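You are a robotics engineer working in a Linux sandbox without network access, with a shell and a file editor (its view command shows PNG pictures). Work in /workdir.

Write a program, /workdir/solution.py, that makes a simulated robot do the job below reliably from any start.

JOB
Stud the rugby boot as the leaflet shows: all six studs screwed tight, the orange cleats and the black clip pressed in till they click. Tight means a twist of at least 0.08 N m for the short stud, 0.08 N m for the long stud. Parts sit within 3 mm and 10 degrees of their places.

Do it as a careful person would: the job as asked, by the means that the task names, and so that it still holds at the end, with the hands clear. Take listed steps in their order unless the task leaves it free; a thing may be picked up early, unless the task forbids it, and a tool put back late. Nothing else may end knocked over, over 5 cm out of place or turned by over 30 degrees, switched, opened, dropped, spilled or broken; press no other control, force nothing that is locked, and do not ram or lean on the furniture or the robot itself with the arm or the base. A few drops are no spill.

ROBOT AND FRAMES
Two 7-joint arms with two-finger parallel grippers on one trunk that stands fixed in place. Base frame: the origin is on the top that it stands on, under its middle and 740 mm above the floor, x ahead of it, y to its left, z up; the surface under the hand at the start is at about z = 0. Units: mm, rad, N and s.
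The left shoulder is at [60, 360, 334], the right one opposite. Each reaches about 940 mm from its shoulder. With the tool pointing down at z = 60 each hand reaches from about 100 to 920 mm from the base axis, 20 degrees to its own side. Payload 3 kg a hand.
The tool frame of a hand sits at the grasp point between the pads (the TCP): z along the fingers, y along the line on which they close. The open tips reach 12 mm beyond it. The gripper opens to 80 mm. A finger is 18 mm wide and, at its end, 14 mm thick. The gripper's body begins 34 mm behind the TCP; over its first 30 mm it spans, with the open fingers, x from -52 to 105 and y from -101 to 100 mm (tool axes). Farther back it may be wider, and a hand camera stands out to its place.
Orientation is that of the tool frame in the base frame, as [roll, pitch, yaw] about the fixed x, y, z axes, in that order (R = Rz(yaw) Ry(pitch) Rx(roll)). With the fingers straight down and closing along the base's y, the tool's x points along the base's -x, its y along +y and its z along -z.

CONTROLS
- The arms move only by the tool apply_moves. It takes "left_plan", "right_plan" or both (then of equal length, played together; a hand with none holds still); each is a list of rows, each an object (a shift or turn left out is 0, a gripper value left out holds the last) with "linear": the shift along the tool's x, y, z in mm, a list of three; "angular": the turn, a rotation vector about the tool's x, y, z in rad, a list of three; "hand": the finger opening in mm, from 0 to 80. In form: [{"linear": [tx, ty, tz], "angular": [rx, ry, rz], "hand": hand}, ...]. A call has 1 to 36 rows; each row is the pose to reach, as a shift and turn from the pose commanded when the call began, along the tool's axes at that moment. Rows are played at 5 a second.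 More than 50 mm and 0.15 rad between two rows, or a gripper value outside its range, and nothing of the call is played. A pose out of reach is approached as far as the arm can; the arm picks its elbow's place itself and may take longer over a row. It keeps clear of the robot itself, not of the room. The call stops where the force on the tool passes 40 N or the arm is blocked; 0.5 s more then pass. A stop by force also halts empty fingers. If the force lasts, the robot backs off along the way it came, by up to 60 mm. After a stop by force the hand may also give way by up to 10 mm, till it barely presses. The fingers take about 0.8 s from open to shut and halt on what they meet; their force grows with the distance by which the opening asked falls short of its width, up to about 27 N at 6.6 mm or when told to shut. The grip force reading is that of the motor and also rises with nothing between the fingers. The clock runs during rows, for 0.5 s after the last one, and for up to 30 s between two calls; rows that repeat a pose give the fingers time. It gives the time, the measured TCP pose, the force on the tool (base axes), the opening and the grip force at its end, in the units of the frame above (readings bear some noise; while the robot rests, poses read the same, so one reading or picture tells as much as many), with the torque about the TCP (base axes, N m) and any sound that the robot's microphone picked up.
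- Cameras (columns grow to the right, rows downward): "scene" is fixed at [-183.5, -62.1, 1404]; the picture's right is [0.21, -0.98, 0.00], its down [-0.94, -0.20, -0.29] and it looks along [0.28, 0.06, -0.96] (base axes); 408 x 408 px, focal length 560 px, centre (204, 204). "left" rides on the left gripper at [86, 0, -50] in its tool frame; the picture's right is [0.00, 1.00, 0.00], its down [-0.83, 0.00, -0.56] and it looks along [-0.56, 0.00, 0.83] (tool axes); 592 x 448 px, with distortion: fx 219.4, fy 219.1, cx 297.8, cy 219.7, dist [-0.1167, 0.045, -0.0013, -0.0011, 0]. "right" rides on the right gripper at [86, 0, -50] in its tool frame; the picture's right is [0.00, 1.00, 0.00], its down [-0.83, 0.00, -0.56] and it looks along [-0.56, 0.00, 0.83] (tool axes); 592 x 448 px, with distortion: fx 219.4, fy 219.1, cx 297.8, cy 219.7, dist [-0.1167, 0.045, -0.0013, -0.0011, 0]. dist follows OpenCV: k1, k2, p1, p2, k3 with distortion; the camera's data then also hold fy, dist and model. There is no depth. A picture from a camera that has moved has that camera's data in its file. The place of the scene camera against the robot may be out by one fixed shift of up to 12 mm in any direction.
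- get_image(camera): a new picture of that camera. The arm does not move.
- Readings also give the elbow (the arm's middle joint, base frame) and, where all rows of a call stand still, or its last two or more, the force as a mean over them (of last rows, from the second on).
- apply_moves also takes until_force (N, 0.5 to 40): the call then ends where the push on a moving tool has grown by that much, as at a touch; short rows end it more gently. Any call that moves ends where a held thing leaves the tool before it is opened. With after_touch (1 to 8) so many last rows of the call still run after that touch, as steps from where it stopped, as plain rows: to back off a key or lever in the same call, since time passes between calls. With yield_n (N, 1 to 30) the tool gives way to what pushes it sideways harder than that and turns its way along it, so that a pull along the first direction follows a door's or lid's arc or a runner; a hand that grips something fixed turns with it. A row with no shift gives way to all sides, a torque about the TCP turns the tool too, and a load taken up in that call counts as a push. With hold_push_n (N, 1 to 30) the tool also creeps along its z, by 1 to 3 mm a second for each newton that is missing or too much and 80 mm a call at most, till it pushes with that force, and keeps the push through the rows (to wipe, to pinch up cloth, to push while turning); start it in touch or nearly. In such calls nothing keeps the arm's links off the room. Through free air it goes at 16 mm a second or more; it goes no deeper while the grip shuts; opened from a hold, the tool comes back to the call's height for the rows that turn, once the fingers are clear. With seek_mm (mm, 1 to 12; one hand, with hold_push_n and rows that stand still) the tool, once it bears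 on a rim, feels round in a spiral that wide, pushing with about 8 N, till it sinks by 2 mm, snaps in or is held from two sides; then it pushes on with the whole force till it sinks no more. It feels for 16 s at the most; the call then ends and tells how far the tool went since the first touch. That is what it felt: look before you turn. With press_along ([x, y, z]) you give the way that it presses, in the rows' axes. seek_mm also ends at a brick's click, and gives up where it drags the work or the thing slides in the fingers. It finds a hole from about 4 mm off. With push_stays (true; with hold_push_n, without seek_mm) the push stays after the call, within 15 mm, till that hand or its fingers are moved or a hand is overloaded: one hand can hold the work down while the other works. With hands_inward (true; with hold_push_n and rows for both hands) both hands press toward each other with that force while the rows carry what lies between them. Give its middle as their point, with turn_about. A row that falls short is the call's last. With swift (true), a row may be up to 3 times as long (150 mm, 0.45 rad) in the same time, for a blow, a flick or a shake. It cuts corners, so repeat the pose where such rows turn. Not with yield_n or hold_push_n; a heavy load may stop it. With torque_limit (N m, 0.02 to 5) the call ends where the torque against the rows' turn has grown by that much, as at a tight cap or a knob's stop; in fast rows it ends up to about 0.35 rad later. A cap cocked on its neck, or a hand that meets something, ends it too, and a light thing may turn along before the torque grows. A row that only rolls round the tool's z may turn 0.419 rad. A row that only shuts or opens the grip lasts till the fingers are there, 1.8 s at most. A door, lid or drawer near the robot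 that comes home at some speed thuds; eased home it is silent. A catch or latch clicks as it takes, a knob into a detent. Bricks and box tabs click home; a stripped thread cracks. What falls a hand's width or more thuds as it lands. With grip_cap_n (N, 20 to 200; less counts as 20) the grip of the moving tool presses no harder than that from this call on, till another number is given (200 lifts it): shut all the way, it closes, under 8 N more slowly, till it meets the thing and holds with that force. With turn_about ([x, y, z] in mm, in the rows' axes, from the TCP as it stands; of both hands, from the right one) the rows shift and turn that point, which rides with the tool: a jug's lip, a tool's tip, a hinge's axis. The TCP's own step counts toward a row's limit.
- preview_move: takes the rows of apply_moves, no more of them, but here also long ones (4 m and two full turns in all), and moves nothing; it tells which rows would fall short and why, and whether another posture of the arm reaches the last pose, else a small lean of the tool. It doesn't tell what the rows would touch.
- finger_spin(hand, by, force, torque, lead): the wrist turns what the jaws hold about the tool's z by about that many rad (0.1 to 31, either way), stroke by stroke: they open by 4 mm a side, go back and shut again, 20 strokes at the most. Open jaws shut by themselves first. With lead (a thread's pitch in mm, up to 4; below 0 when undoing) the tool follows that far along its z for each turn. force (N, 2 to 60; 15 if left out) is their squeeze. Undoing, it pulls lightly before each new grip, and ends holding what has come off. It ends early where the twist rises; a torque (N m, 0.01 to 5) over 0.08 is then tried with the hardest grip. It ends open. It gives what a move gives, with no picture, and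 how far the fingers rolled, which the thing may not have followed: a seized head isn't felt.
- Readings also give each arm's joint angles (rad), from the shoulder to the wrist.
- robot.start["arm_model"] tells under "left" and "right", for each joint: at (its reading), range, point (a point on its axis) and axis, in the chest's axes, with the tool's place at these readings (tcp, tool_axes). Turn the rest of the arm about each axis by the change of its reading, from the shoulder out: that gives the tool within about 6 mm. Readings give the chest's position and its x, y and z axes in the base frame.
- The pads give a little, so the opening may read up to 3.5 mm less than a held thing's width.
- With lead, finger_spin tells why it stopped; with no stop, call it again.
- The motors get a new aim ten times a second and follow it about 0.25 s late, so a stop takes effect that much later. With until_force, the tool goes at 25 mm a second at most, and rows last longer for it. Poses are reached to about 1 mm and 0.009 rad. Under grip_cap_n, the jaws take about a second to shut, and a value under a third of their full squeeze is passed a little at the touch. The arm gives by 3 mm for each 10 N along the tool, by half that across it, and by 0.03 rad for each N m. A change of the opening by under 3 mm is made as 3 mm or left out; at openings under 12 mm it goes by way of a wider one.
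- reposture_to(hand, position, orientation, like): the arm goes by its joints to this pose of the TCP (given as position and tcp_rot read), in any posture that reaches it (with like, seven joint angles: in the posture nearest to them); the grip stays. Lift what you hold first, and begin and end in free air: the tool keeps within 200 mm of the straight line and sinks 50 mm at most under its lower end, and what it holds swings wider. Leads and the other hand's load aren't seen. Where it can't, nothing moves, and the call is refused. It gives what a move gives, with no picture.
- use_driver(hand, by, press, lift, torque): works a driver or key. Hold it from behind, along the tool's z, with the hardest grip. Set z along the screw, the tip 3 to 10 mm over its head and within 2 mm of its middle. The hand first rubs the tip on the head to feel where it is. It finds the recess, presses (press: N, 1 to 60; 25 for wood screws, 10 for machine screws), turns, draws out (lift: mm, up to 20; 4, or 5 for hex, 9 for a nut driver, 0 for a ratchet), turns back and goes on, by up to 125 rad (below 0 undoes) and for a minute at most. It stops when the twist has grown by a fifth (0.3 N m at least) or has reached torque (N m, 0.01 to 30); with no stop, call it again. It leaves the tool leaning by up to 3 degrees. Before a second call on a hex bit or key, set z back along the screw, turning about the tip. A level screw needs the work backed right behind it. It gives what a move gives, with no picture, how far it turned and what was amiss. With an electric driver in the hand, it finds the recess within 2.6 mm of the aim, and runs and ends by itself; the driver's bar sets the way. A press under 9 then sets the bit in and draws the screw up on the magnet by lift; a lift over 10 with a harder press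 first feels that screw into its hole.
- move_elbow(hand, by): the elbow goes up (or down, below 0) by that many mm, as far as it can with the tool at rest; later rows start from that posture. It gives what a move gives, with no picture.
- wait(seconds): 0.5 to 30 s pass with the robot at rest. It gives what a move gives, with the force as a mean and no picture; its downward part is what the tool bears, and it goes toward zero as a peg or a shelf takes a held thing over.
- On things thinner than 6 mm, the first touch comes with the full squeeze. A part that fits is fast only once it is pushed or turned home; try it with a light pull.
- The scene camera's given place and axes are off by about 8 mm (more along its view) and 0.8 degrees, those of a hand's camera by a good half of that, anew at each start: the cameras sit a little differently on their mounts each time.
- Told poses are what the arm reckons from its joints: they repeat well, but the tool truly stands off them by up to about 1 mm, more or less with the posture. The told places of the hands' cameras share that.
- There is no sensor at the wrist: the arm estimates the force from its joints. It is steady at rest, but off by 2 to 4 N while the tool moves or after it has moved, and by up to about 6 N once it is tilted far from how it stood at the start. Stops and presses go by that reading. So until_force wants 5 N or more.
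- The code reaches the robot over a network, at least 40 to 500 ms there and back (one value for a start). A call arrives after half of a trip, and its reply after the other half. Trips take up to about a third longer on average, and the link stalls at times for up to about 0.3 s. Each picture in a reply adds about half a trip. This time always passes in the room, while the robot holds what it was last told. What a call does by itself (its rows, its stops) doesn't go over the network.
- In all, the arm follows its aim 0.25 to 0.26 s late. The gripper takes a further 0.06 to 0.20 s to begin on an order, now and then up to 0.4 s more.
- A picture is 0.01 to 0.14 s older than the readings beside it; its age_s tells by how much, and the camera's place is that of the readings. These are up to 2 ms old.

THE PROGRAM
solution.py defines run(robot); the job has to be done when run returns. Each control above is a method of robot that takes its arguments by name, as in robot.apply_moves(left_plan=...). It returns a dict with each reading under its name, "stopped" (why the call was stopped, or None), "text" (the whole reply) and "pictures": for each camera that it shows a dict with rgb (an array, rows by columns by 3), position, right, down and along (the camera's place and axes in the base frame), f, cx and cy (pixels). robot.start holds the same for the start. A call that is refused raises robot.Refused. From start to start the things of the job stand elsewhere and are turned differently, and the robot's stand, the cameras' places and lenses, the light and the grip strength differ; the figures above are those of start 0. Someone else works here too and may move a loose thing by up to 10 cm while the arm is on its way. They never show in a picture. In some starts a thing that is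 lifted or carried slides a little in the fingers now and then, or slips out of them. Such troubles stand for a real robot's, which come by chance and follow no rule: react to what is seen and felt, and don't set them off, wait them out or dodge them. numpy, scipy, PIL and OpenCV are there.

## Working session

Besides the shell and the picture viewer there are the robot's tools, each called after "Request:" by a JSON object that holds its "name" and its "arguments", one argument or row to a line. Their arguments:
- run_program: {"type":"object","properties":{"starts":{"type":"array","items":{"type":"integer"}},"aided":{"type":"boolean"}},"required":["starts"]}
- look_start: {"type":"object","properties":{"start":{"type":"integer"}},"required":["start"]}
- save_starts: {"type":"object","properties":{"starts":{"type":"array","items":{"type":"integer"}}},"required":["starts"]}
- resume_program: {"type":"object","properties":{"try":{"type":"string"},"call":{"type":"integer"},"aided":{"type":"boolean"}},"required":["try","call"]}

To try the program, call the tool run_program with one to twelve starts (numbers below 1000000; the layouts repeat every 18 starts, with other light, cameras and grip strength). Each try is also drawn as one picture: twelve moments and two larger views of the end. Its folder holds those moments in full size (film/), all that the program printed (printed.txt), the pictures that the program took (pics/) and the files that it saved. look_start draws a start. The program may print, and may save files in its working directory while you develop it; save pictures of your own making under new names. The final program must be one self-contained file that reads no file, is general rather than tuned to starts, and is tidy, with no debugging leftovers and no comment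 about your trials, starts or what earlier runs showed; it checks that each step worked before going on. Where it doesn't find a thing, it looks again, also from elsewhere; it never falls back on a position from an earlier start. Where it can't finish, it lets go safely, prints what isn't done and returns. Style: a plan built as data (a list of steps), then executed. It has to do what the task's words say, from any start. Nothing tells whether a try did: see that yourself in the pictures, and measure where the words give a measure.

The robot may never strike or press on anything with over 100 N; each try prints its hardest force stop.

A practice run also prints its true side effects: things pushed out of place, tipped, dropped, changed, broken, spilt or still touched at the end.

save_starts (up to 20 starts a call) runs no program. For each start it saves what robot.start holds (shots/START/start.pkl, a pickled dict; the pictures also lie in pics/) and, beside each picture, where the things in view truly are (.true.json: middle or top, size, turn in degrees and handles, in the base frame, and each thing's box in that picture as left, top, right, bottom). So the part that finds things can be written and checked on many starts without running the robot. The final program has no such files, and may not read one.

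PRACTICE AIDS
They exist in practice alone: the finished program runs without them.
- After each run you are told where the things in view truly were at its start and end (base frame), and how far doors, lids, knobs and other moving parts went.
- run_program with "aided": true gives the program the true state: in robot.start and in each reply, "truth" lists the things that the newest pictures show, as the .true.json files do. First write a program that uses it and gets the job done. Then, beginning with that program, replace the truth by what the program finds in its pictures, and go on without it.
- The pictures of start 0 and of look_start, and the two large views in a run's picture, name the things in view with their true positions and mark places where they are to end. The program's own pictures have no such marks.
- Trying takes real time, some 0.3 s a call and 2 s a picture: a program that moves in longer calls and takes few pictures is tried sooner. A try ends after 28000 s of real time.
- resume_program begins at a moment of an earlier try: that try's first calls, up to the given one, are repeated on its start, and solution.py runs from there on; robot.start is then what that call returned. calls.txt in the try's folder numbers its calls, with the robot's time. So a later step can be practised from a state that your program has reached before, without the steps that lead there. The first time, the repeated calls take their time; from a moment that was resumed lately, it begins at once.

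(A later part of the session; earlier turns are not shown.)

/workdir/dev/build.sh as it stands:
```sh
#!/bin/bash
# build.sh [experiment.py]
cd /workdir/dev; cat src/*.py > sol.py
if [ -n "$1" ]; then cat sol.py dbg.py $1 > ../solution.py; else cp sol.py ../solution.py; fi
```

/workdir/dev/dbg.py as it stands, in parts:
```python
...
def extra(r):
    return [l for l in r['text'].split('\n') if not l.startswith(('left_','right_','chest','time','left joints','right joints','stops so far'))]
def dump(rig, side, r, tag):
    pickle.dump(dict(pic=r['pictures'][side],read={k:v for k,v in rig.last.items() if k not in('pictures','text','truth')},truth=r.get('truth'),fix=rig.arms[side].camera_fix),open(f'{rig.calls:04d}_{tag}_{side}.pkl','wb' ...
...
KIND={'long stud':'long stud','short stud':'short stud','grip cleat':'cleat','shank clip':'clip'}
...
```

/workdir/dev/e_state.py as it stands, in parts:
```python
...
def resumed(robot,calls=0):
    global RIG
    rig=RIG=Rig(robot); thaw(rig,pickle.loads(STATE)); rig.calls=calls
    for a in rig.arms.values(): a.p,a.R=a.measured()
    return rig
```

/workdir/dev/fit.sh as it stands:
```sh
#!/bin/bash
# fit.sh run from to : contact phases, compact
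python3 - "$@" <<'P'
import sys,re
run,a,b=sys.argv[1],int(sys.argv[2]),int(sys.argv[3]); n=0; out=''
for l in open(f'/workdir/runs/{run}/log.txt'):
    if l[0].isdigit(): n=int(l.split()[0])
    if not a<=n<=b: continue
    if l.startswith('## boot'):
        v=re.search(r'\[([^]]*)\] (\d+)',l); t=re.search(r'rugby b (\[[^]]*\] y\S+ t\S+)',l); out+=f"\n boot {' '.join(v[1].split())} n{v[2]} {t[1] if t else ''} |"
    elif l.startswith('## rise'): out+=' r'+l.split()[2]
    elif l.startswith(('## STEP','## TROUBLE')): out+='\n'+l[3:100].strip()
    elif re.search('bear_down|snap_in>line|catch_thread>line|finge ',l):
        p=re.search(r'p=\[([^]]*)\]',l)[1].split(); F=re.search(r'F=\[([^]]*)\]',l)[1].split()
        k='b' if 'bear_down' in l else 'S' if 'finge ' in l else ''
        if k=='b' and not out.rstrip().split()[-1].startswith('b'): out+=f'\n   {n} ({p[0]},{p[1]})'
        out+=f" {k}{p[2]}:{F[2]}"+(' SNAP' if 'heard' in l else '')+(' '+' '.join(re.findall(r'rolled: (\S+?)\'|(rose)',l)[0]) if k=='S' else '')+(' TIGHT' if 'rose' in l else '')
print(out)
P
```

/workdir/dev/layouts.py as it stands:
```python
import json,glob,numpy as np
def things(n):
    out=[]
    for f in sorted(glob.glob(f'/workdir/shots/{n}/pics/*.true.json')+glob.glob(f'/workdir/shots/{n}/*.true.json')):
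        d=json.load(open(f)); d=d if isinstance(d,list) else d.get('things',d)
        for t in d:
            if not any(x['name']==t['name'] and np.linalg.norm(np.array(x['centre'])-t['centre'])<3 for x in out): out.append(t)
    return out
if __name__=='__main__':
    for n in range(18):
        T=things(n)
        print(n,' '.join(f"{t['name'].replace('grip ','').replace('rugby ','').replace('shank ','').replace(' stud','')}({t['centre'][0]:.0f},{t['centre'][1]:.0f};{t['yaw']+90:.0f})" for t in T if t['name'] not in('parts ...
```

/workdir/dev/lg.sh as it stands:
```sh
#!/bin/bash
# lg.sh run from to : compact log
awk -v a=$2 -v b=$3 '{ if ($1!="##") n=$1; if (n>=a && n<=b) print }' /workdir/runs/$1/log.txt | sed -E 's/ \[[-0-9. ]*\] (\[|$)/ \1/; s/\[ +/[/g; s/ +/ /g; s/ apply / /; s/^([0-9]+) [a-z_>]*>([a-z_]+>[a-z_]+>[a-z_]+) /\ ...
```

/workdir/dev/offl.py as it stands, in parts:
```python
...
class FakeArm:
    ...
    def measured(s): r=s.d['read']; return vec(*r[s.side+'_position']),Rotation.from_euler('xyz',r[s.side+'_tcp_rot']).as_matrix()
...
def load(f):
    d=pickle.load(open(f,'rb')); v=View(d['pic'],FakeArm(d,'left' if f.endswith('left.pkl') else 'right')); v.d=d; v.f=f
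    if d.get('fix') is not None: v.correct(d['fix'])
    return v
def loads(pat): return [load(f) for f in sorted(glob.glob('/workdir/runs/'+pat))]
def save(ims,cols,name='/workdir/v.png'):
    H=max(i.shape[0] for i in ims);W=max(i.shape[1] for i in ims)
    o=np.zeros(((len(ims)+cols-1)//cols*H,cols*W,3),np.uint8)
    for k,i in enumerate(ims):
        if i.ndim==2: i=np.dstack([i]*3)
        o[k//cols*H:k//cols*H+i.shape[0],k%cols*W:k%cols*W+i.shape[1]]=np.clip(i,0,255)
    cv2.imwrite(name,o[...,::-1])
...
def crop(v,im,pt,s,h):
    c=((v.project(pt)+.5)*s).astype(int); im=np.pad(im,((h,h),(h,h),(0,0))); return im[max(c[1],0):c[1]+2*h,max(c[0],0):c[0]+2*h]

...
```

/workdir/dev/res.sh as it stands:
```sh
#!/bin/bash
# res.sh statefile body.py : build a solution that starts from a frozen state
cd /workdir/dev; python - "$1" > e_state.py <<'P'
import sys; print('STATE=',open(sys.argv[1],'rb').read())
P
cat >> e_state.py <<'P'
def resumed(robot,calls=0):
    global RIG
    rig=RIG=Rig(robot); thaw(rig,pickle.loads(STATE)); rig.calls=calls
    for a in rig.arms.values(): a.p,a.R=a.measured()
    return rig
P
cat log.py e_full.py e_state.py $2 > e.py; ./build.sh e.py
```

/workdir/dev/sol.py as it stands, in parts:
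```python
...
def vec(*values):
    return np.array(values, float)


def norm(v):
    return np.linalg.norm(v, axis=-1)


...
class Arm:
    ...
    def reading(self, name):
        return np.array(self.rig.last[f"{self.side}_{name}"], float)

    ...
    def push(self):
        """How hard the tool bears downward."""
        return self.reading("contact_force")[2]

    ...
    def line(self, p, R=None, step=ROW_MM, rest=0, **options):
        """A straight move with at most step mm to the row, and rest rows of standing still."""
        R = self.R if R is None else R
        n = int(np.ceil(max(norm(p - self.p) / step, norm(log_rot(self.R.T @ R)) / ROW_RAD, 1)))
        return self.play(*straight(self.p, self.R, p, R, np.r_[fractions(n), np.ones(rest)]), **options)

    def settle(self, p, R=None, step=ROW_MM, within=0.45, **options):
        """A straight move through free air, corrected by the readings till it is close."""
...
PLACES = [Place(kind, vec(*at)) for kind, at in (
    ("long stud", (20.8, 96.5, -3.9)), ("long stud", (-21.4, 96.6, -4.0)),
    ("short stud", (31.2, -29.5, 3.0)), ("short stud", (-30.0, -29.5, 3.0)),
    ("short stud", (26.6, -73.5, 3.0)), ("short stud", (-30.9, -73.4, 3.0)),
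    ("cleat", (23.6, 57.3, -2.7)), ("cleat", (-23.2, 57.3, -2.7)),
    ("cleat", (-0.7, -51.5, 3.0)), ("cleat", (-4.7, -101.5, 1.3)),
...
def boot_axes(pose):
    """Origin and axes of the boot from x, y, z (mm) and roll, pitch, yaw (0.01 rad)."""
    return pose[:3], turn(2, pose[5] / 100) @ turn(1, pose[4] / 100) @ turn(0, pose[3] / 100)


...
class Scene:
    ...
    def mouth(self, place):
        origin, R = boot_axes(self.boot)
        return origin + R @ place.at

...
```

View /workdir/v.png

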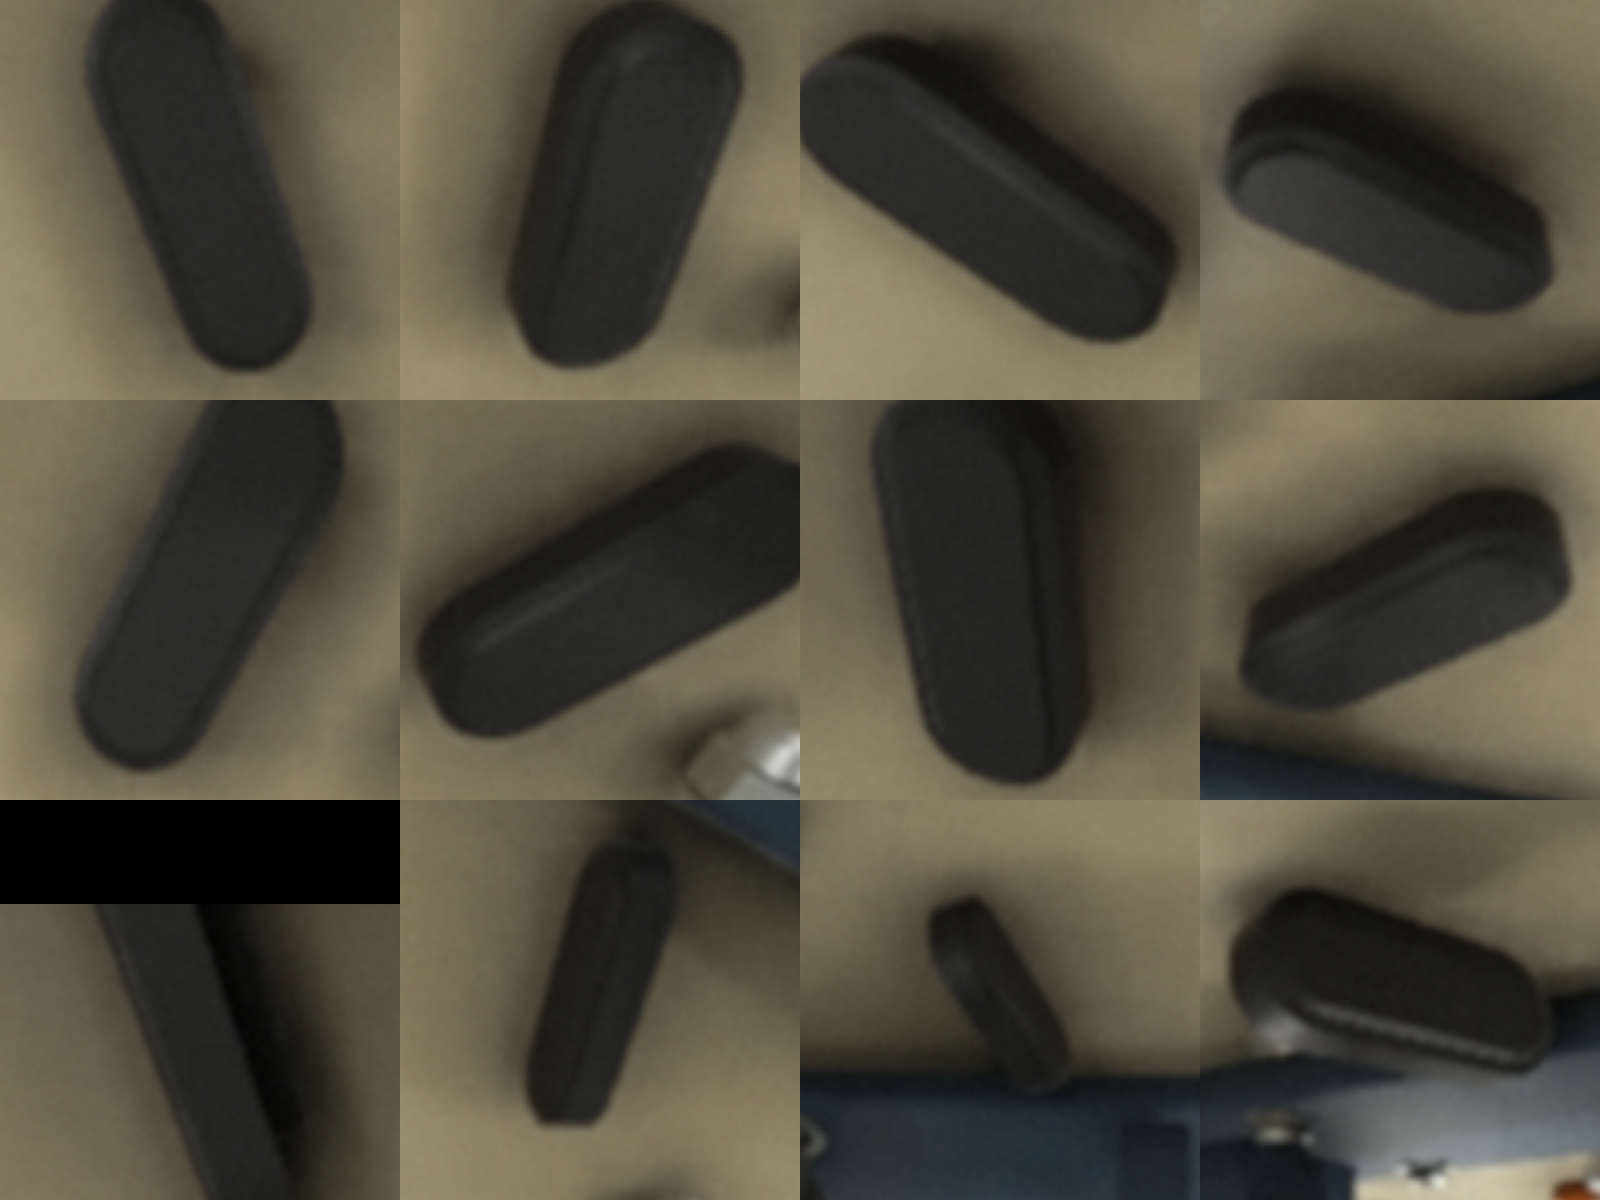

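```bash
cd /workdir/dev; ./fit.sh 023_start27 540 760 | cut -c1-260 | head -50; for s in 22 23 24 26 27 28 29 34 38; do echo == $s; grep "TROUBLE" ../runs/023_start$s/log.txt | cut -c12-100 | uniq -c | head -8; grep "match 3 clip\|match 1 clip" ../runs/023_start$s/log.txt | head -1| cut -c1-120; done
```

```text
 136.1:5.6 141.5:-6.8 rinf r5.0 139.7:-3.7 136.4:1.3 S134.3:0.1 16.93  S132.7:0.4 18.85  S132.4:0.3 0.384  TIGHT
 boot 309.89 2.29 122.89 0.07 0.01 1.32 n4 [308.0, 4.0, 79.0] y-89.0 t0 |
STEP screw in short stud 3
 boot 310.07 2.57 122.87 0.07 0.01 1.3 n5 [308.0, 4.0, 79.0] y-89.0 t0 |
   653 (337.6,-71.) b142.7:-0.5 b141.8:-0.6 b140.1:0.6 b139.2:0.1 b138.7:2.8 138.3:3.7 145.6:-1.2 rinf r1.5 151.3:-1.3 rinf r2.0 152.3:-0.3
   674 (338.,-68.4) b143.1:0.1 b141.7:0.7 b140.9:0.8 b139.4:0.9 b138.1:2.7 138.3:2.6 145.4:-2.6 rinf r1.0 152.2:-1.9 rinf r2.0 152.5:0.
   695 (338.1,-71.9) b142.2:-0.3 b140.9:0.3 b139.3:0.9 b138.5:2.1 b138.2:5.2 138.:2.8 144.:-0.5 rinf r1.5 149.9:-1.9 rinf r2.5 151.4:-0.3
 boot 321.42 0.88 122.87 0.04 0.11 -1.56 n2 [312.0, 3.0, 80.0] y-92.0 t11 |
 boot 322.17 0.74 122.9 0.07 0.13 -2.83 n4 [312.0, 3.0, 80.0] y-92.0 t11 |
   723 (348.5,-72.8) b142.8:0.9 b141.5:0.8 b140.:1.2 b139.:0.6 b138.4:2.9 137.4:0.6 144.3:-1.3 rinf rinf 143.:4.3 141.7:7.4 S139.5:0.2 SNAP 2.094  S139.5:0.8 0.0  S139.5:0.3 0.0  S139.5:0.2 0.0  S139.5:0.4 0.0 
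 boot 325.54 -5.44 122.89 0.04 0.11 4.61 n2 [315.0, -5.0, 81.0] y-89.0 t14 |
TROUBLE the short stud did not come tight
 boot 325.56 -5.47 122.92 0.02 0.12 4.58 n2 [315.0, -5.0, 81.0] y-89.0 t14 |
== 22
      1 the left hand stopped 316 mm short on its way (stopped in row 16 (left hand): the held th
      1 the left fingers stand 0.0 mm apart on a part 13 mm wide
      1 the left fingers stand 13.9 mm apart on a part 12 mm wide
      1 the left hand stopped 459 mm short on its way (stopped in row 6 (left hand): the held thi
      1 the left fingers stand 14.5 mm apart on a part 26 mm wide
      1 the left hand stopped 10 mm short (stopped in row 1 (left hand): the force on the tool ch
## match 1 clip upright [238.7 -84.8] y120 f0 s6.63 l0.08 true upright d[1.7 1.2] dy0
== 23
## match 1 clip upright [ 120.6 -148.3] y-43 f0 s6.75 l0.25 true upright d[-0.4 -0.3] dy-1
== 24
      1 the right fingers stand 26.0 mm apart on a part 51 mm wide
      5 no hand has room to grip the clip at [416. -56.]
## match 1 clip leaning [414.9 -71.8] y178 f0 s6.06 l0.18 true leaning d[-1.1  1.2] dy1
== 26
## match 1 clip upright [ 376.  -392.7] y-78 f0 s6.52 l0.31 true upright d[ 0.  -1.7] dy180
== 27
      1 the left hand stopped 2 mm short on its way (stopped in row 12 (left hand): the held thin
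      1 the right fingers stand 20.4 mm apart on a part 48 mm wide
      6 the short stud did not come tight
## match 1 clip upright [180.2 -15.1] y75 f0 s5.82 l0.31 true upright d[ 1.2 -1.1] dy1
== 28
## match 1 clip upright [180.2 124.2] y-40 f0 s6.46 l0.24 true upright d[-0.8  0.2] dy179
== 29
## match 1 clip upright [151.7 -54.8] y68 f0 s6.26 l0.23 true upright d[-1.3  0.2] dy1
== 34
      1 the left fingers stand 0.0 mm apart on a part 20 mm wide
## match 1 clip upright [195.8 -26.5] y82 f0 s6.44 l0.24 true upright d[-0.2 -0.5] dy-179
== 38
## match 1 clip upright [466.   55.1] y97 f0 s5.90 l0.34 true upright d[2.  0.1] dy180
```

```bash
cd /workdir/dev; cat > t1.py <<'E'
exec(open('offl.py').read())
V=[v for v in loads('023_start27/0[67]*.pkl') if 640<int(os.path.basename(v.f)[:4])<745]
ims=[]
for v in V:
    T=[t for t in (v.d['truth'] or []) if t['centre'][2]>50 and t['name'] in ('short stud','rugby boot')]
    p,R=FakeArm(v.d,v.side).measured()
    print(os.path.basename(v.f),p,[(t['name'][:5],t['centre'],t['yaw'],t['tilt'],t['foot_top_z']) for t in T])
    s=3; im=cv2.resize(v.rgb,None,fx=s,fy=s,interpolation=cv2.INTER_CUBIC)
    ims.append(crop(v,im,p+R[:,2]*12,s,200))
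save(ims[:16],4)
E
python t1.py
```

```text
0648_look_at_place_left.pkl [ 337.7 -115.6  195. ] [('short', [337.0, -116.0, 188.0], -89.0, 0, [177.0, 200.0]), ('rugby', [308.0, 4.0, 79.0], -89.0, 0, [31.0, 127.0])]
0652_catch_thread_left.pkl [337.7 -70.5 148.6] [('short', [337.0, -70.0, 142.0], -89.0, 0, [131.0, 153.0]), ('rugby', [308.0, 4.0, 79.0], -89.0, 0, [31.0, 127.0])]
0660_catch_thread_left.pkl [337.7 -71.3 138.3] [('short', [338.0, -71.0, 132.0], -158.0, 0, [120.0, 143.0]), ('rugby', [313.0, 3.0, 80.0], -92.0, 12, [22.0, 137.0])]
0663_catch_thread_left.pkl [338.1 -70.9 145.5] [('short', [339.0, -71.0, 139.0], -158.0, 0, [128.0, 150.0]), ('rugby', [313.0, 3.0, 80.0], -92.0, 11, [23.0, 137.0])]
0666_catch_thread_left.pkl [338.2 -70.6 151.2] [('short', [339.0, -71.0, 145.0], -158.0, 0, [133.0, 156.0]), ('rugby', [313.0, 3.0, 80.0], -92.0, 11, [23.0, 137.0])]
0673_catch_thread_left.pkl [337.9 -68.2 148.6] [('short', [338.0, -67.0, 142.0], -89.0, 0, [131.0, 153.0]), ('rugby', [313.0, 3.0, 80.0], -92.0, 11, [23.0, 137.0])]
0681_catch_thread_left.pkl [338.1 -68.3 138.3] [('short', [339.0, -68.0, 132.0], -158.0, 0, [120.0, 143.0]), ('rugby', [313.0, 3.0, 80.0], -92.0, 12, [22.0, 137.0])]
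0684_catch_thread_left.pkl [337.9 -68.3 145.2] [('short', [339.0, -68.0, 139.0], -158.0, 0, [127.0, 150.0]), ('rugby', [313.0, 3.0, 80.0], -92.0, 11, [23.0, 137.0])]
0687_catch_thread_left.pkl [337.6 -68.2 152. ] [('short', [338.0, -68.0, 145.0], -158.0, 0, [134.0, 157.0]), ('rugby', [313.0, 3.0, 80.0], -92.0, 11, [23.0, 137.0])]
0694_catch_thread_left.pkl [338.3 -72.7 148.1] [('short', [338.0, -72.0, 142.0], -89.0, 0, [130.0, 153.0]), ('rugby', [313.0, 3.0, 80.0], -92.0, 11, [23.0, 137.0])]
0702_catch_thread_left.pkl [338.7 -72.1 138. ] [('short', [339.0, -72.0, 131.0], -158.0, 1, [120.0, 143.0]), ('rugby', [314.0, 3.0, 80.0], -93.0, 13, [22.0, 138.0])]
0705_catch_thread_left.pkl [338.3 -71.8 143.8] [('short', [339.0, -72.0, 137.0], -158.0, 1, [126.0, 149.0]), ('rugby', [312.0, 3.0, 80.0], -92.0, 11, [23.0, 137.0])]
0708_catch_thread_left.pkl [338.2 -71.8 149.9] [('short', [339.0, -72.0, 144.0], -158.0, 1, [132.0, 155.0]), ('rugby', [312.0, 3.0, 80.0], -92.0, 11, [23.0, 137.0])]
0713_look_at_place_left.pkl [ 338.4 -115.4  195.3] [('short', [338.0, -115.0, 189.0], -90.0, 0, [177.0, 200.0]), ('rugby', [312.0, 3.0, 80.0], -92.0, 11, [23.0, 137.0])]
0717_look_at_place_left.pkl [ 338.9 -144.8  215.5] [('short', [338.0, -144.0, 209.0], -90.0, 0, [198.0, 220.0]), ('rugby', [312.0, 3.0, 80.0], -92.0, 11, [23.0, 137.0])]
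0722_catch_thread_left.pkl [348.5 -72.7 148.3] [('short', [348.0, -72.0, 141.0], -92.0, 0, [130.0, 153.0]), ('rugby', [312.0, 3.0, 80.0], -92.0, 11, [23.0, 137.0])]
0730_catch_thread_left.pkl [348.6 -72.3 137.3] [('short', [349.0, -73.0, 131.0], -160.0, 2, [119.0, 143.0]), ('rugby', [313.0, 3.0, 80.0], -92.0, 11, [23.0, 136.0])]
0733_catch_thread_left.pkl [348.4 -73.2 144.2] [('short', [349.0, -73.0, 138.0], -160.0, 2, [126.0, 149.0]), ('rugby', [308.0, 3.0, 79.0], -88.0, 0, [31.0, 126.0])]
```

View /workdir/v.png

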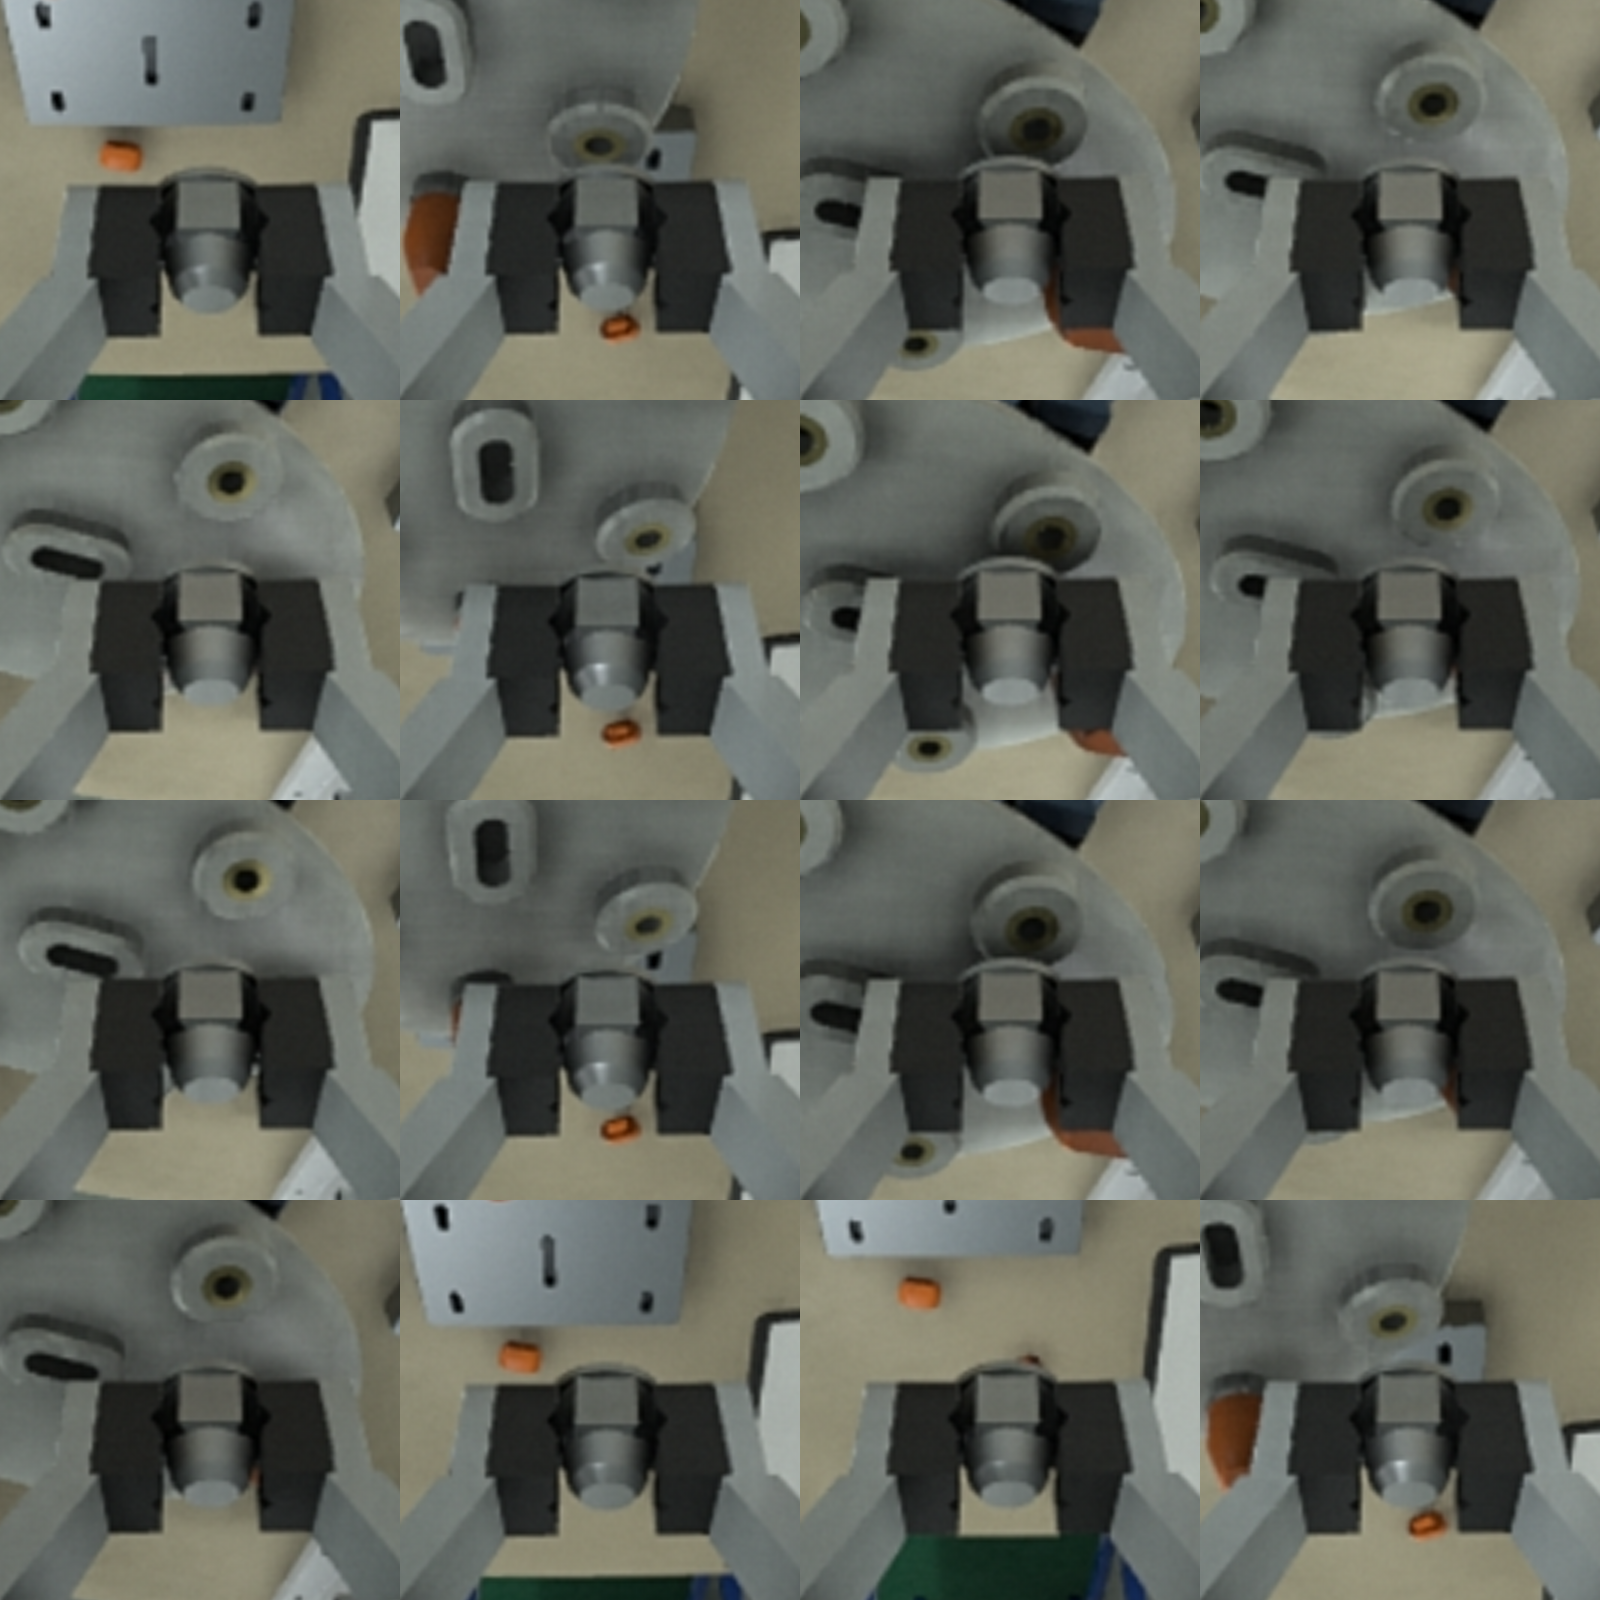

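```bash
cd /workdir/dev; cat > t1.py <<'E'
exec(open('offl.py').read())
for s in (21,22,23,24,26,27,28,29,34,38):
    last=None; out=[]
    for f in sorted(glob.glob(f'/workdir/runs/023_start{s}/*.pkl')):
        if 'look_at' not in f and 'catch' not in f: continue
        d=pickle.load(open(f,'rb')); side='left' if f.endswith('left.pkl') else 'right'
        p,R=FakeArm(d,side).measured()
        T=[t for t in d['truth'] or [] if t['name'] in KIND and norm(vec(*t['centre'])-p)<22]
        if not T or d['read'][side+'_finger_gap']>22: continue
        t=T[0]; o=R.T@(vec(*t['centre'])-p); foot=p[2]-t['foot_top_z'][0]
        key=t['name'],side
        if key!=last: out.append(f"\n  {os.path.basename(f)[:4]} {t['name'][:6]} {side[0]}"); n=0
        last=key; n+=1
        if n<5: out.append(f"[{o[0]:.1f} {o[1]:.1f} f{foot:.1f} t{t['tilt']}]")
    print(s,*out)
E
python t1.py; for s in 22 23 26 28 29 34 38; do echo; echo == $s; ./fit.sh 023_start$s 0 2000 | sed -n '/long stud/,$p' | grep "^   " | cut -c1-150; done
```

```text
21 
  0138 grip c l [-0.5 -0.4 f18.8 t1] [0.5 -1.2 f17.3 t4]
22 
  0285 grip c r [-0.1 0.1 f17.7 t2] 
  0349 grip c l [-1.4 0.3 f18.2 t1] 
  0452 shank  l [-3.3 0.0 f19.0 t1] [-2.9 0.2 f18.0 t1] [-3.1 1.0 f18.6 t1] 
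  0606 long s r [-0.0 0.7 f17.9 t1] [-0.0 0.7 f18.0 t1] [1.0 0.1 f17.3 t0] [2.1 0.3 f18.0 t2] 
  0765 short  l [-0.3 0.9 f17.6 t0] [-0.0 0.2 f18.2 t0] [0.9 -0.1 f17.8 t0] [0.6 0.2 f18.0 t1]
23 
  0135 grip c r [0.3 0.6 f17.4 t1] 
  0223 grip c l [-0.9 0.6 f18.6 t1] 
  0288 shank  l [1.2 -0.0 f19.1 t1] 
  0348 long s l [-1.6 0.1 f18.2 t0] [-0.4 0.3 f19.5 t1] [-0.6 -0.1 f18.4 t0] [-0.2 0.6 f19.7 t2] 
  0435 short  r [0.7 0.1 f19.7 t1] [-0.2 0.7 f20.3 t1] [-0.2 0.3 f19.3 t0] [0.1 -0.1 f19.8 t1]
24 
  0126 grip c r [0.3 0.1 f18.5 t1] [-0.6 -0.2 f18.5 t1] 
  0234 grip c l [-0.7 0.4 f18.4 t0]
26 
  0131 grip c r [0.7 -0.7 f18.0 t1] 
  0226 grip c l [0.6 0.1 f18.5 t0] 
  0277 shank  r [1.2 -0.7 f18.3 t1] 
  0379 long s r [-0.2 -0.7 f18.2 t0] [-0.8 -0.5 f18.4 t0] [-0.8 0.2 f18.0 t0] [-1.4 -0.1 f18.3 t2] 
  0491 short  l [-0.6 0.2 f17.5 t0] [0.7 -0.5 f17.6 t0] [0.9 0.4 f16.7 t0] [0.9 0.2 f17.7 t1]
27 
  0126 grip c r [-0.9 -0.6 f18.8 t2] [-1.9 -0.2 f18.2 t1] 
  0415 shank  l [0.0 -0.5 f19.7 t2] 
  0531 long s l [0.7 -0.4 f17.5 t2] [0.7 -0.1 f18.2 t2] [1.2 0.3 f17.1 t0] [1.1 -0.2 f17.6 t1] 
  0648 short  l [-0.4 -0.7 f18.0 t0] [0.5 -0.7 f17.6 t0] [0.4 -0.2 f18.3 t0] [0.8 0.4 f17.5 t0]
28 
  0131 grip c r [0.7 0.8 f19.7 t1] 
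  0190 grip c l [-0.4 0.2 f19.6 t0] 
  0249 shank  r [0.3 0.5 f17.9 t0] [-0.2 1.3 f18.4 t0] 
  0370 long s r [0.6 1.0 f18.2 t1] [1.4 0.9 f18.6 t1] [1.0 0.3 f18.2 t0] [1.3 -0.2 f18.9 t2] 
  0467 short  l [-0.7 -0.6 f20.3 t1] [-0.5 0.5 f19.3 t1] [-0.2 0.0 f19.6 t0] [-0.2 0.3 f20.2 t1]
29 
  0303 grip c r [-0.5 -0.3 f18.4 t2] [0.6 0.3 f17.0 t3] 
  0426 shank  l [-0.4 -0.4 f18.4 t1] 
  0506 long s r [-0.4 0.0 f17.0 t1] [-0.9 -0.6 f17.4 t0] [-0.7 0.1 f17.1 t0] [-1.2 0.3 f17.6 t2] 
  0614 short  l [-0.0 -0.7 f19.1 t1] [-0.0 -0.6 f19.3 t1] [0.4 -0.1 f18.9 t0] [-0.2 0.4 f18.7 t1]
34 
  0187 grip c l [0.5 -0.4 f18.6 t0] 
  0272 grip c r [-1.6 0.2 f18.4 t4] 
  0324 shank  l [-0.7 -0.2 f18.8 t1] 
  0428 long s l [-0.8 0.3 f19.7 t0] [-1.0 0.6 f20.2 t0] [-0.2 -0.5 f19.4 t0] [0.1 -0.5 f20.2 t2] 
  0519 short  l [-0.9 -0.2 f19.7 t1] [-0.9 0.6 f19.3 t1] [-0.5 0.0 f18.8 t0] [-0.1 -0.1 f19.1 t2]
38 
  0271 grip c r [-1.6 -0.7 f20.4 t1] 
  0336 grip c l [1.8 -0.6 f18.7 t4] 
  0398 shank  l [-2.0 -0.7 f18.8 t0] [-1.5 -1.4 f18.8 t0] 
  0516 long s r [-1.9 -1.0 f17.9 t2] [-2.2 -0.9 f18.1 t2] [-2.7 -0.4 f17.6 t0] [-2.3 -0.5 f18.2 t2] 
  0604 short  l [1.3 -0.9 f19.0 t1] [1.3 -0.9 f18.2 t1] [0.5 -0.9 f18.6 t1] [0.3 -0.1 f18.5 t1]

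== 22
   610 (377.6,48.) b136.6:0.6 b136.5:4.7 136.3:3.1 141.9:-6.1 rinf r5.0 139.7:-3.1 137.5:0.9 S134.2:-1.6 17.628  S133.2:-2. 15.708  S132.2:-1.2 2.374 
   769 (389.8,-121.3) b143.2:1.9 142.8:1.2 147.8:-5. rinf r5.5 146.1:-4. 144.4:0.9 S140.5:-2.8 17.802  S137.8:0.5 18.029  TIGHT

== 23
   355 (378.2,247.5) b137.4:5.6 137.4:7.9 142.7:-4.6 rinf r5.5 140.7:-1.1 138.2:2.8 S135.2:0.5 19.722  S132.8:2. 16.406  S132.7:0.9 0.035  TIGHT
   442 (389.,79.6) b144.6:5.6 144.3:3.5 149.5:-4.9 rinf r5.0 147.6:-3.3 145.6:2.7 S142.9:0.7 17.453  S139.3:2.4 15.708  S138.7:0. 2.618  TIGHT

== 26
   386 (326.8,97.2) b137.1:3.4 137.:1.8 142.2:-7.3 rinf r6.0 140.5:-3.9 137.7:0. S135.9:0.3 16.93  S132.9:-0.6 18.675  S133.4:0.9 0.559  TIGHT
   498 (333.5,-72.4) b142.2:-2.2 b142.1:2.3 b142.:5. 141.7:5.3 147.6:-4.1 r5.5 r5.0 146.3:-1.2 143.7:0.6 S139.5:0.2 17.977  S139.5:-0.5 15.708  S139.3

== 28
   377 (378.,247.3) b137.2:4.3 137.2:2.7 141.4:-6.2 rinf r4.0 140.2:-3.3 137.8:-0.3 S136.9:-0.5 17.104  S136.3:-0.1 18.85  S136.3:-0.3 0.209  TIGHT
   474 (383.4,77.3) b144.5:4.7 144.6:3.3 150.1:-7.6 rinf r5.0 148.5:-3.2 146.2:0.9 S142.5:0.3 16.93  S139.5:-2. 15.708  S138.6:-3.5 3.648  TIGHT

== 29
   513 (374.4,147.3) b136.4:0.7 b136.3:5.5 136.1:5.5 141.3:-4.2 rinf r5.5 139.8:-2.2 137.3:0.9 S135.1:0.8 17.279  S132.9:1.1 18.85  S132.7:0.1 0.035  
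   621 (382.,-22.6) b144.2:3. 143.9:3.6 148.4:-6.6 rinf r5.0 147.3:-4.1 145.1:0.4 S142.2:0.2 17.802  S138.3:-0.5 18.029  TIGHT

== 34
   435 (376.3,146.7) b138.6:4.2 138.4:4.6 144.2:-7.1 rinf r5.0 142.3:-3.6 140.:0.8 S138.2:-2.1 16.755  S136.5:-2.2 15.708  S135.9:-1. 3.648  TIGHT
   526 (376.4,-21.6) b143.8:2.4 143.8:2.9 149.3:-6.7 rinf r5.5 146.7:-5.4 145.5:1.5 S142.2:-0.8 17.104  S140.9:0.1 16.406  S139.8:-1.4 2.356  TIGHT

== 38
   523 (375.5,47.8) b137.4:-0.5 b137.3:2.1 136.6:-1.5 142.5:-6. rinf r5.5 140.6:-3.4 137.:-1.3 S135.3:-1. 16.93  S131.7:1. 18.85  S132.1:0.1 1.134  TI
   608 (379.5,-122.5) b143.4:0.6 b143.2:3.2 142.6:2. 147.1:-6.6 rinf r5.0 145.6:-3.6 144.1:0.9 S140.5:-2.6 17.802  S138.9:-1.8 15.708  S138.6:-0.4 2.3
```

```bash
cd /workdir/dev; ls ../runs/023_start27/*.state; sed -n 648,656p ../runs/023_start27/calls.txt | cut -c1-160; ./lg.sh 023_start27 646 653 150; cat > b1.py <<'E'
def run(robot):
    rig=resumed(robot,650); arm=rig.arms['left']; S=rig.scene
    arm.opening=0; arm.laden=True; S.boot=vec(310.07,2.57,122.87,0.07,0.01,1.3)
    R=arm.R
    def B():
        r=robot.get_image(camera='left'); t=[t for t in r['truth'] if t['name']=='rugby boot'][0]
        return t,f"({t['centre'][0]:.0f},{t['centre'][1]:.0f},y{t['yaw']+90:.0f},t{t['tilt']})"
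    def press(xy,z):
        arm.line(np.r_[arm.p[:2],160]); arm.settle(np.r_[xy,152],R); f=arm.push()
        arm.line(np.r_[xy,z],step=2,rest=2); t,s=B(); s=f"z{arm.measured()[0][2]:.1f} F{arm.push()-f:.1f} {s}"
        arm.line(np.r_[xy,153],step=3); t,s2=B(); return t,s+'>'+s2
    for k in (4,5,2,3):
        m=S.mouth(PLACES[k]); print('place',PLACES[k].at)
        for d in (1.5,2.5,3.5,4.5,5.5):
            t,s=press(m[:2]+vec(-1.5,-3),143.6-d); print('  ',d,s)
            if t['tilt']>2:
                o,RB=boot_axes(S.boot); q=o+RB@vec(-28*np.sign(PLACES[k].at[0]),-51.5,0)
                for z in (143,141,139):
                    t,s=press(q[:2],z); print('     level',z,s)
                    if t['tilt']<=2: break
                break
E
./res.sh $(ls ../runs/023_start27/*.state | sed -n 7p) b1.py
```

```text
../runs/023_start27/state_0000.state
../runs/023_start27/state_0066.state
../runs/023_start27/state_0146.state
../runs/023_start27/state_0341.state
../runs/023_start27/state_0438.state
../runs/023_start27/state_0556.state
../runs/023_start27/state_0861.state
648 1058.9 s get_image
649 1060.5 s apply_moves
650 1061.3 s apply_moves
651 1062.1 s apply_moves
652 1062.2 s get_image
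653 1063.9 s apply_moves
654 1065.1 s apply_moves
655 1066.4 s apply_moves
656 1067.6 s apply_moves
646 look_at_place>travel>reach L p=[338.6 -115.8 194.7] gap=14.8 F=[-0.4 0.3 0.1] t=1058.0 
647 look_at_place>look>line L p=[337.7 -115.6 195. ] gap=14.8 F=[-0.3 0.6 0.1] t=1058.8 
## boot [310.07 2.57 122.87 0.07 0.01 1.3 ] 5 long st [329.0, 100.0, 128.0] y-83.0 t0 [114.0, 141.0] | short s [337.0, -116.0, 188.0] y-89.0 t0 [177.0
649 insert>settle>line L p=[337.4 -70.1 147.4] gap=14.8 F=[-1.3 -1.6 -0.4] t=1060.5 
650 insert>settle>line L p=[337.7 -70.5 148.7] gap=14.8 F=[-1. -1.3 -1. ] t=1061.3 
651 catch_thread>look>line L p=[337.7 -70.5 148.6] gap=14.8 F=[-1. -1.3 -1. ] t=1062.1 
653 catch_thread>bear_down>line L p=[337.6 -71. 142.7] gap=14.8 F=[-0.3 -1.1 -0.5] t=1063.9 
```

```bash
cd /workdir/dev; ./res.sh ../runs/023_start27/state_0556.state b1.py
```

```text
(no output)
```

Request:
{"name": "resume_program", "arguments": {
  "try": "023_start27",
  "call": 650,
  "aided": true
}}

```text
start 27: the program ran to its end; ended at 1206 s after 154 calls; force stops 0; side effects: bt short is still touched; picture: runs/024_start27/film.png
truly, at the start (base frame, mm): long stud middle [391.0, 340.0, 8.0], turned 118.0 degrees; long stud middle [223.0, 323.0, 8.0], turned 102.0 degrees; short stud middle [389.0, 7.0, 8.0], turned 5.0 degrees; short stud middle [183.0, 51.0, 8.0], turned 171.0 degrees; short stud middle [455.0, 259.0, 8.0], turned 33.0 degrees; short stud middle [222.0, 151.0, 8.0], turned 153.0 degrees; grip cleat middle [390.0, -50.0, 6.0], turned -164.0 degrees; grip cleat middle [441.0, -116.0, 6.0], turned 41.0 degrees; grip cleat middle [119.0, -217.0, 6.0], turned 96.0 degrees; grip cleat middle [194.0, -91.0, 6.0], turned -102.0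 degrees; shank clip middle [179.0, -14.0, 8.0], turned -16.0 degrees; leaflet middle [573.0, 0.0, 133.0], turned -90.0 degrees; parts bin middle [551.0, 445.0, 63.0], turned -87.0 degrees; rugby boot middle [306.0, 0.0, 79.0], turned -90.0 degrees; stud holder middle [316.0, 235.0, 8.0], turned -90.0 degrees
truly, at the end (base frame, mm): long stud middle [391.0, 340.0, 8.0], turned 118.0 degrees; long stud middle [328.0, 101.0, 128.0], turned -83.0 degrees; short stud middle [389.0, 7.0, 8.0], turned 5.0 degrees; short stud middle [183.0, 51.0, 8.0], turned 171.0 degrees; short stud middle [279.0, -30.0, 147.0], turned -90.0 degrees; short stud middle [222.0, 151.0, 8.0], turned 153.0 degrees; grip cleat middle [356.0, -391.0, 6.0], turned 23.0 degrees; grip cleat middle [331.0, 61.0, 125.0], turned -89.0 degrees; grip cleat middle [296.0, -323.0, 6.0], turned 170.0 degrees; grip cleat middle [305.0, -98.0, 128.0], turned -88.0 degrees; shank clip middle [310.0, 16.0, 127.0], turned 91.0 degrees; rugby boot middle [308.0, 4.0, 79.0], turned -89.0 degrees; cleat holder middle [316.0, -240.0, 8.0], turned -90.0 degrees; stud holder middle [316.0, 235.0, 8.0], turned -90.0 degrees; leaflet middle [604.0, 1.0, 133.0], turned -90.0 degrees; clipboard middle [551.0, -445.0, 9.0], turned -176.0 degrees
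place [ 26.6 -73.5   3. ]
   1.5 z143.1 F2.2 (308,4,y0,t0)>(308,4,y0,t0)
   2.5 z142.6 F4.3 (309,4,y0,t1)>(308,4,y1,t0)
   3.5 z142.3 F4.8 (309,4,y0,t2)>(308,4,y1,t0)
   4.5 z141.9 F6.5 (309,4,y0,t2)>(308,4,y1,t0)
   5.5 z141.6 F9.0 (309,4,y0,t3)>(308,4,y1,t0)
place [-30.9 -73.4   3. ]
   1.5 z143.1 F2.5 (308,4,y1,t0)>(308,4,y1,t0)
   2.5 z142.8 F5.0 (307,4,y1,t1)>(308,4,y1,t0)
   3.5 z142.4 F6.2 (307,4,y1,t1)>(308,4,y1,t0)
   4.5 z142.3 F8.6 (307,4,y1,t1)>(308,4,y1,t0)
   5.5 z141.7 F9.8 (307,4,y2,t2)>(308,4,y1,t0)
place [ 31.2 -29.5   3. ]
   1.5 z143.4 F5.1 (308,4,y1,t1)>(308,4,y1,t0)
   2.5 z143.3 F4.6 (308,4,y1,t1)>(308,4,y1,t0)
   3.5 z142.9 F6.1 (308,4,y0,t1)>(308,4,y1,t0)
   4.5 z142.5 F7.9 (309,4,y0,t2)>(308,4,y1,t0)
   5.5 z142.3 F8.6 (309,4,y0,t2)>(308,4,y1,t0)
place [-30.  -29.5   3. ]
   1.5 z143.2 F3.7 (307,4,y1,t1)>(308,4,y1,t0)
   2.5 z143.4 F7.4 (307,4,y1,t1)>(308,4,y1,t0)
   3.5 z143.0 F7.0 (307,4,y1,t1)>(308,4,y1,t0)
   4.5 z143.1 F10.2 (307,4,y1,t1)>(308,4,y1,t0)
   5.5 z142.8 F10.4 (307,4,y1,t2)>(308,4,y1,t0)
```

```bash
cd /workdir/dev; cat > b1.py <<'E'
def run(robot):
    rig=resumed(robot,650); arm=rig.arms['left']; S=rig.scene
    arm.opening=0; arm.laden=True; S.boot=vec(310.07,2.57,122.87,0.07,0.01,1.3)
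    R=arm.R
    def B():
        r=robot.get_image(camera='left'); t=[t for t in r['truth'] if t['name']=='rugby boot'][0]; rig.calls+=1; dump(rig,'left',r,'x')
        return t,f"({t['centre'][0]:.0f},{t['centre'][1]:.0f},y{t['yaw']+90:.0f},t{t['tilt']})"
    def go(xy,z):
        arm.line(np.r_[xy,z],step=2,rest=2); t,s=B(); print(f" {arm.measured()[0]} F{arm.reading('contact_force')} {s}",extra(rig.last)); return t
    xy=vec(337.6,-70.7)
    for z in (144,142.7,141.4,140.1,138.8,137.5,146,152): t=go(xy,z)
    if t['tilt']>2:
        o,RB=boot_axes(S.boot); q=o+RB@vec(-28,-51.5,0)
        arm.line(np.r_[arm.p[:2],165]); arm.line(np.r_[q[:2],165]); arm.line(np.r_[q[:2],152])
        for z in (150,148,146,144,142,140,152): go(q[:2],z)
E
./res.sh ../runs/023_start27/state_0556.state b1.py
```

```text
(no output)
```

Request:
{"name": "resume_program", "arguments": {
  "try": "023_start27",
  "call": 650,
  "aided": true
}}

```text
start 27: the program ran to its end; ended at 1074 s after 16 calls; force stops 0; side effects: bt short is still touched; picture: runs/025_start27/film.png
truly, at the start (base frame, mm): long stud middle [391.0, 340.0, 8.0], turned 118.0 degrees; long stud middle [223.0, 323.0, 8.0], turned 102.0 degrees; short stud middle [389.0, 7.0, 8.0], turned 5.0 degrees; short stud middle [183.0, 51.0, 8.0], turned 171.0 degrees; short stud middle [455.0, 259.0, 8.0], turned 33.0 degrees; short stud middle [222.0, 151.0, 8.0], turned 153.0 degrees; grip cleat middle [390.0, -50.0, 6.0], turned -164.0 degrees; grip cleat middle [441.0, -116.0, 6.0], turned 41.0 degrees; grip cleat middle [119.0, -217.0, 6.0], turned 96.0 degrees; grip cleat middle [194.0, -91.0, 6.0], turned -102.0 degrees; shank clip middle [179.0, -14.0, 8.0], turned -16.0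 degrees; leaflet middle [573.0, 0.0, 133.0], turned -90.0 degrees; parts bin middle [551.0, 445.0, 63.0], turned -87.0 degrees; rugby boot middle [306.0, 0.0, 79.0], turned -90.0 degrees; stud holder middle [316.0, 235.0, 8.0], turned -90.0 degrees
truly, at the end (base frame, mm): long stud middle [391.0, 340.0, 8.0], turned 118.0 degrees; short stud middle [389.0, 7.0, 8.0], turned 5.0 degrees; short stud middle [183.0, 51.0, 8.0], turned 171.0 degrees; short stud middle [338.0, -70.0, 145.0], turned -89.0 degrees; short stud middle [222.0, 151.0, 8.0], turned 153.0 degrees; grip cleat middle [356.0, -391.0, 6.0], turned 23.0 degrees; grip cleat middle [332.0, 61.0, 125.0], turned -89.0 degrees; grip cleat middle [296.0, -323.0, 6.0], turned 170.0 degrees; grip cleat middle [307.0, -99.0, 128.0], turned -88.0 degrees; shank clip middle [312.0, 15.0, 127.0], turned 91.0 degrees; rugby boot middle [309.0, 3.0, 79.0], turned -89.0 degrees; cleat holder middle [316.0, -240.0, 8.0], turned -90.0 degrees; leaflet middle [604.0, 1.0, 133.0], turned -90.0 degrees; stud holder middle [316.0, 235.0, 8.0], turned -90.0 degrees; clipboard middle [551.0, -445.0, 9.0], turned -176.0 degrees
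 [337.9 -71.2 143.8] F[-0.7 -1.1  0.3] (308,3,y0,t1) []
 [337.6 -71.  142.7] F[-0.9  0.3  0.7] (308,3,y1,t0) []
 [337.9 -71.1 142.5] F[-0.4  0.6  3.2] (309,3,y1,t1) []
 [338.5 -71.4 142.4] F[-0.2  1.1  5. ] (309,3,y1,t1) []
 [339.1 -71.4 141.9] F[0.3 0.8 6.4] (309,3,y0,t2) []
 [339.4 -71.5 141.7] F[1.4 1.6 8.9] (309,3,y0,t2) []
 [338.2 -71.5 146.3] F[ 0.3  0.4 -2. ] (309,3,y1,t0) []
 [338.2 -71.3 151.9] F[ 0.1  0.3 -1.2] (309,3,y1,t0) []
```

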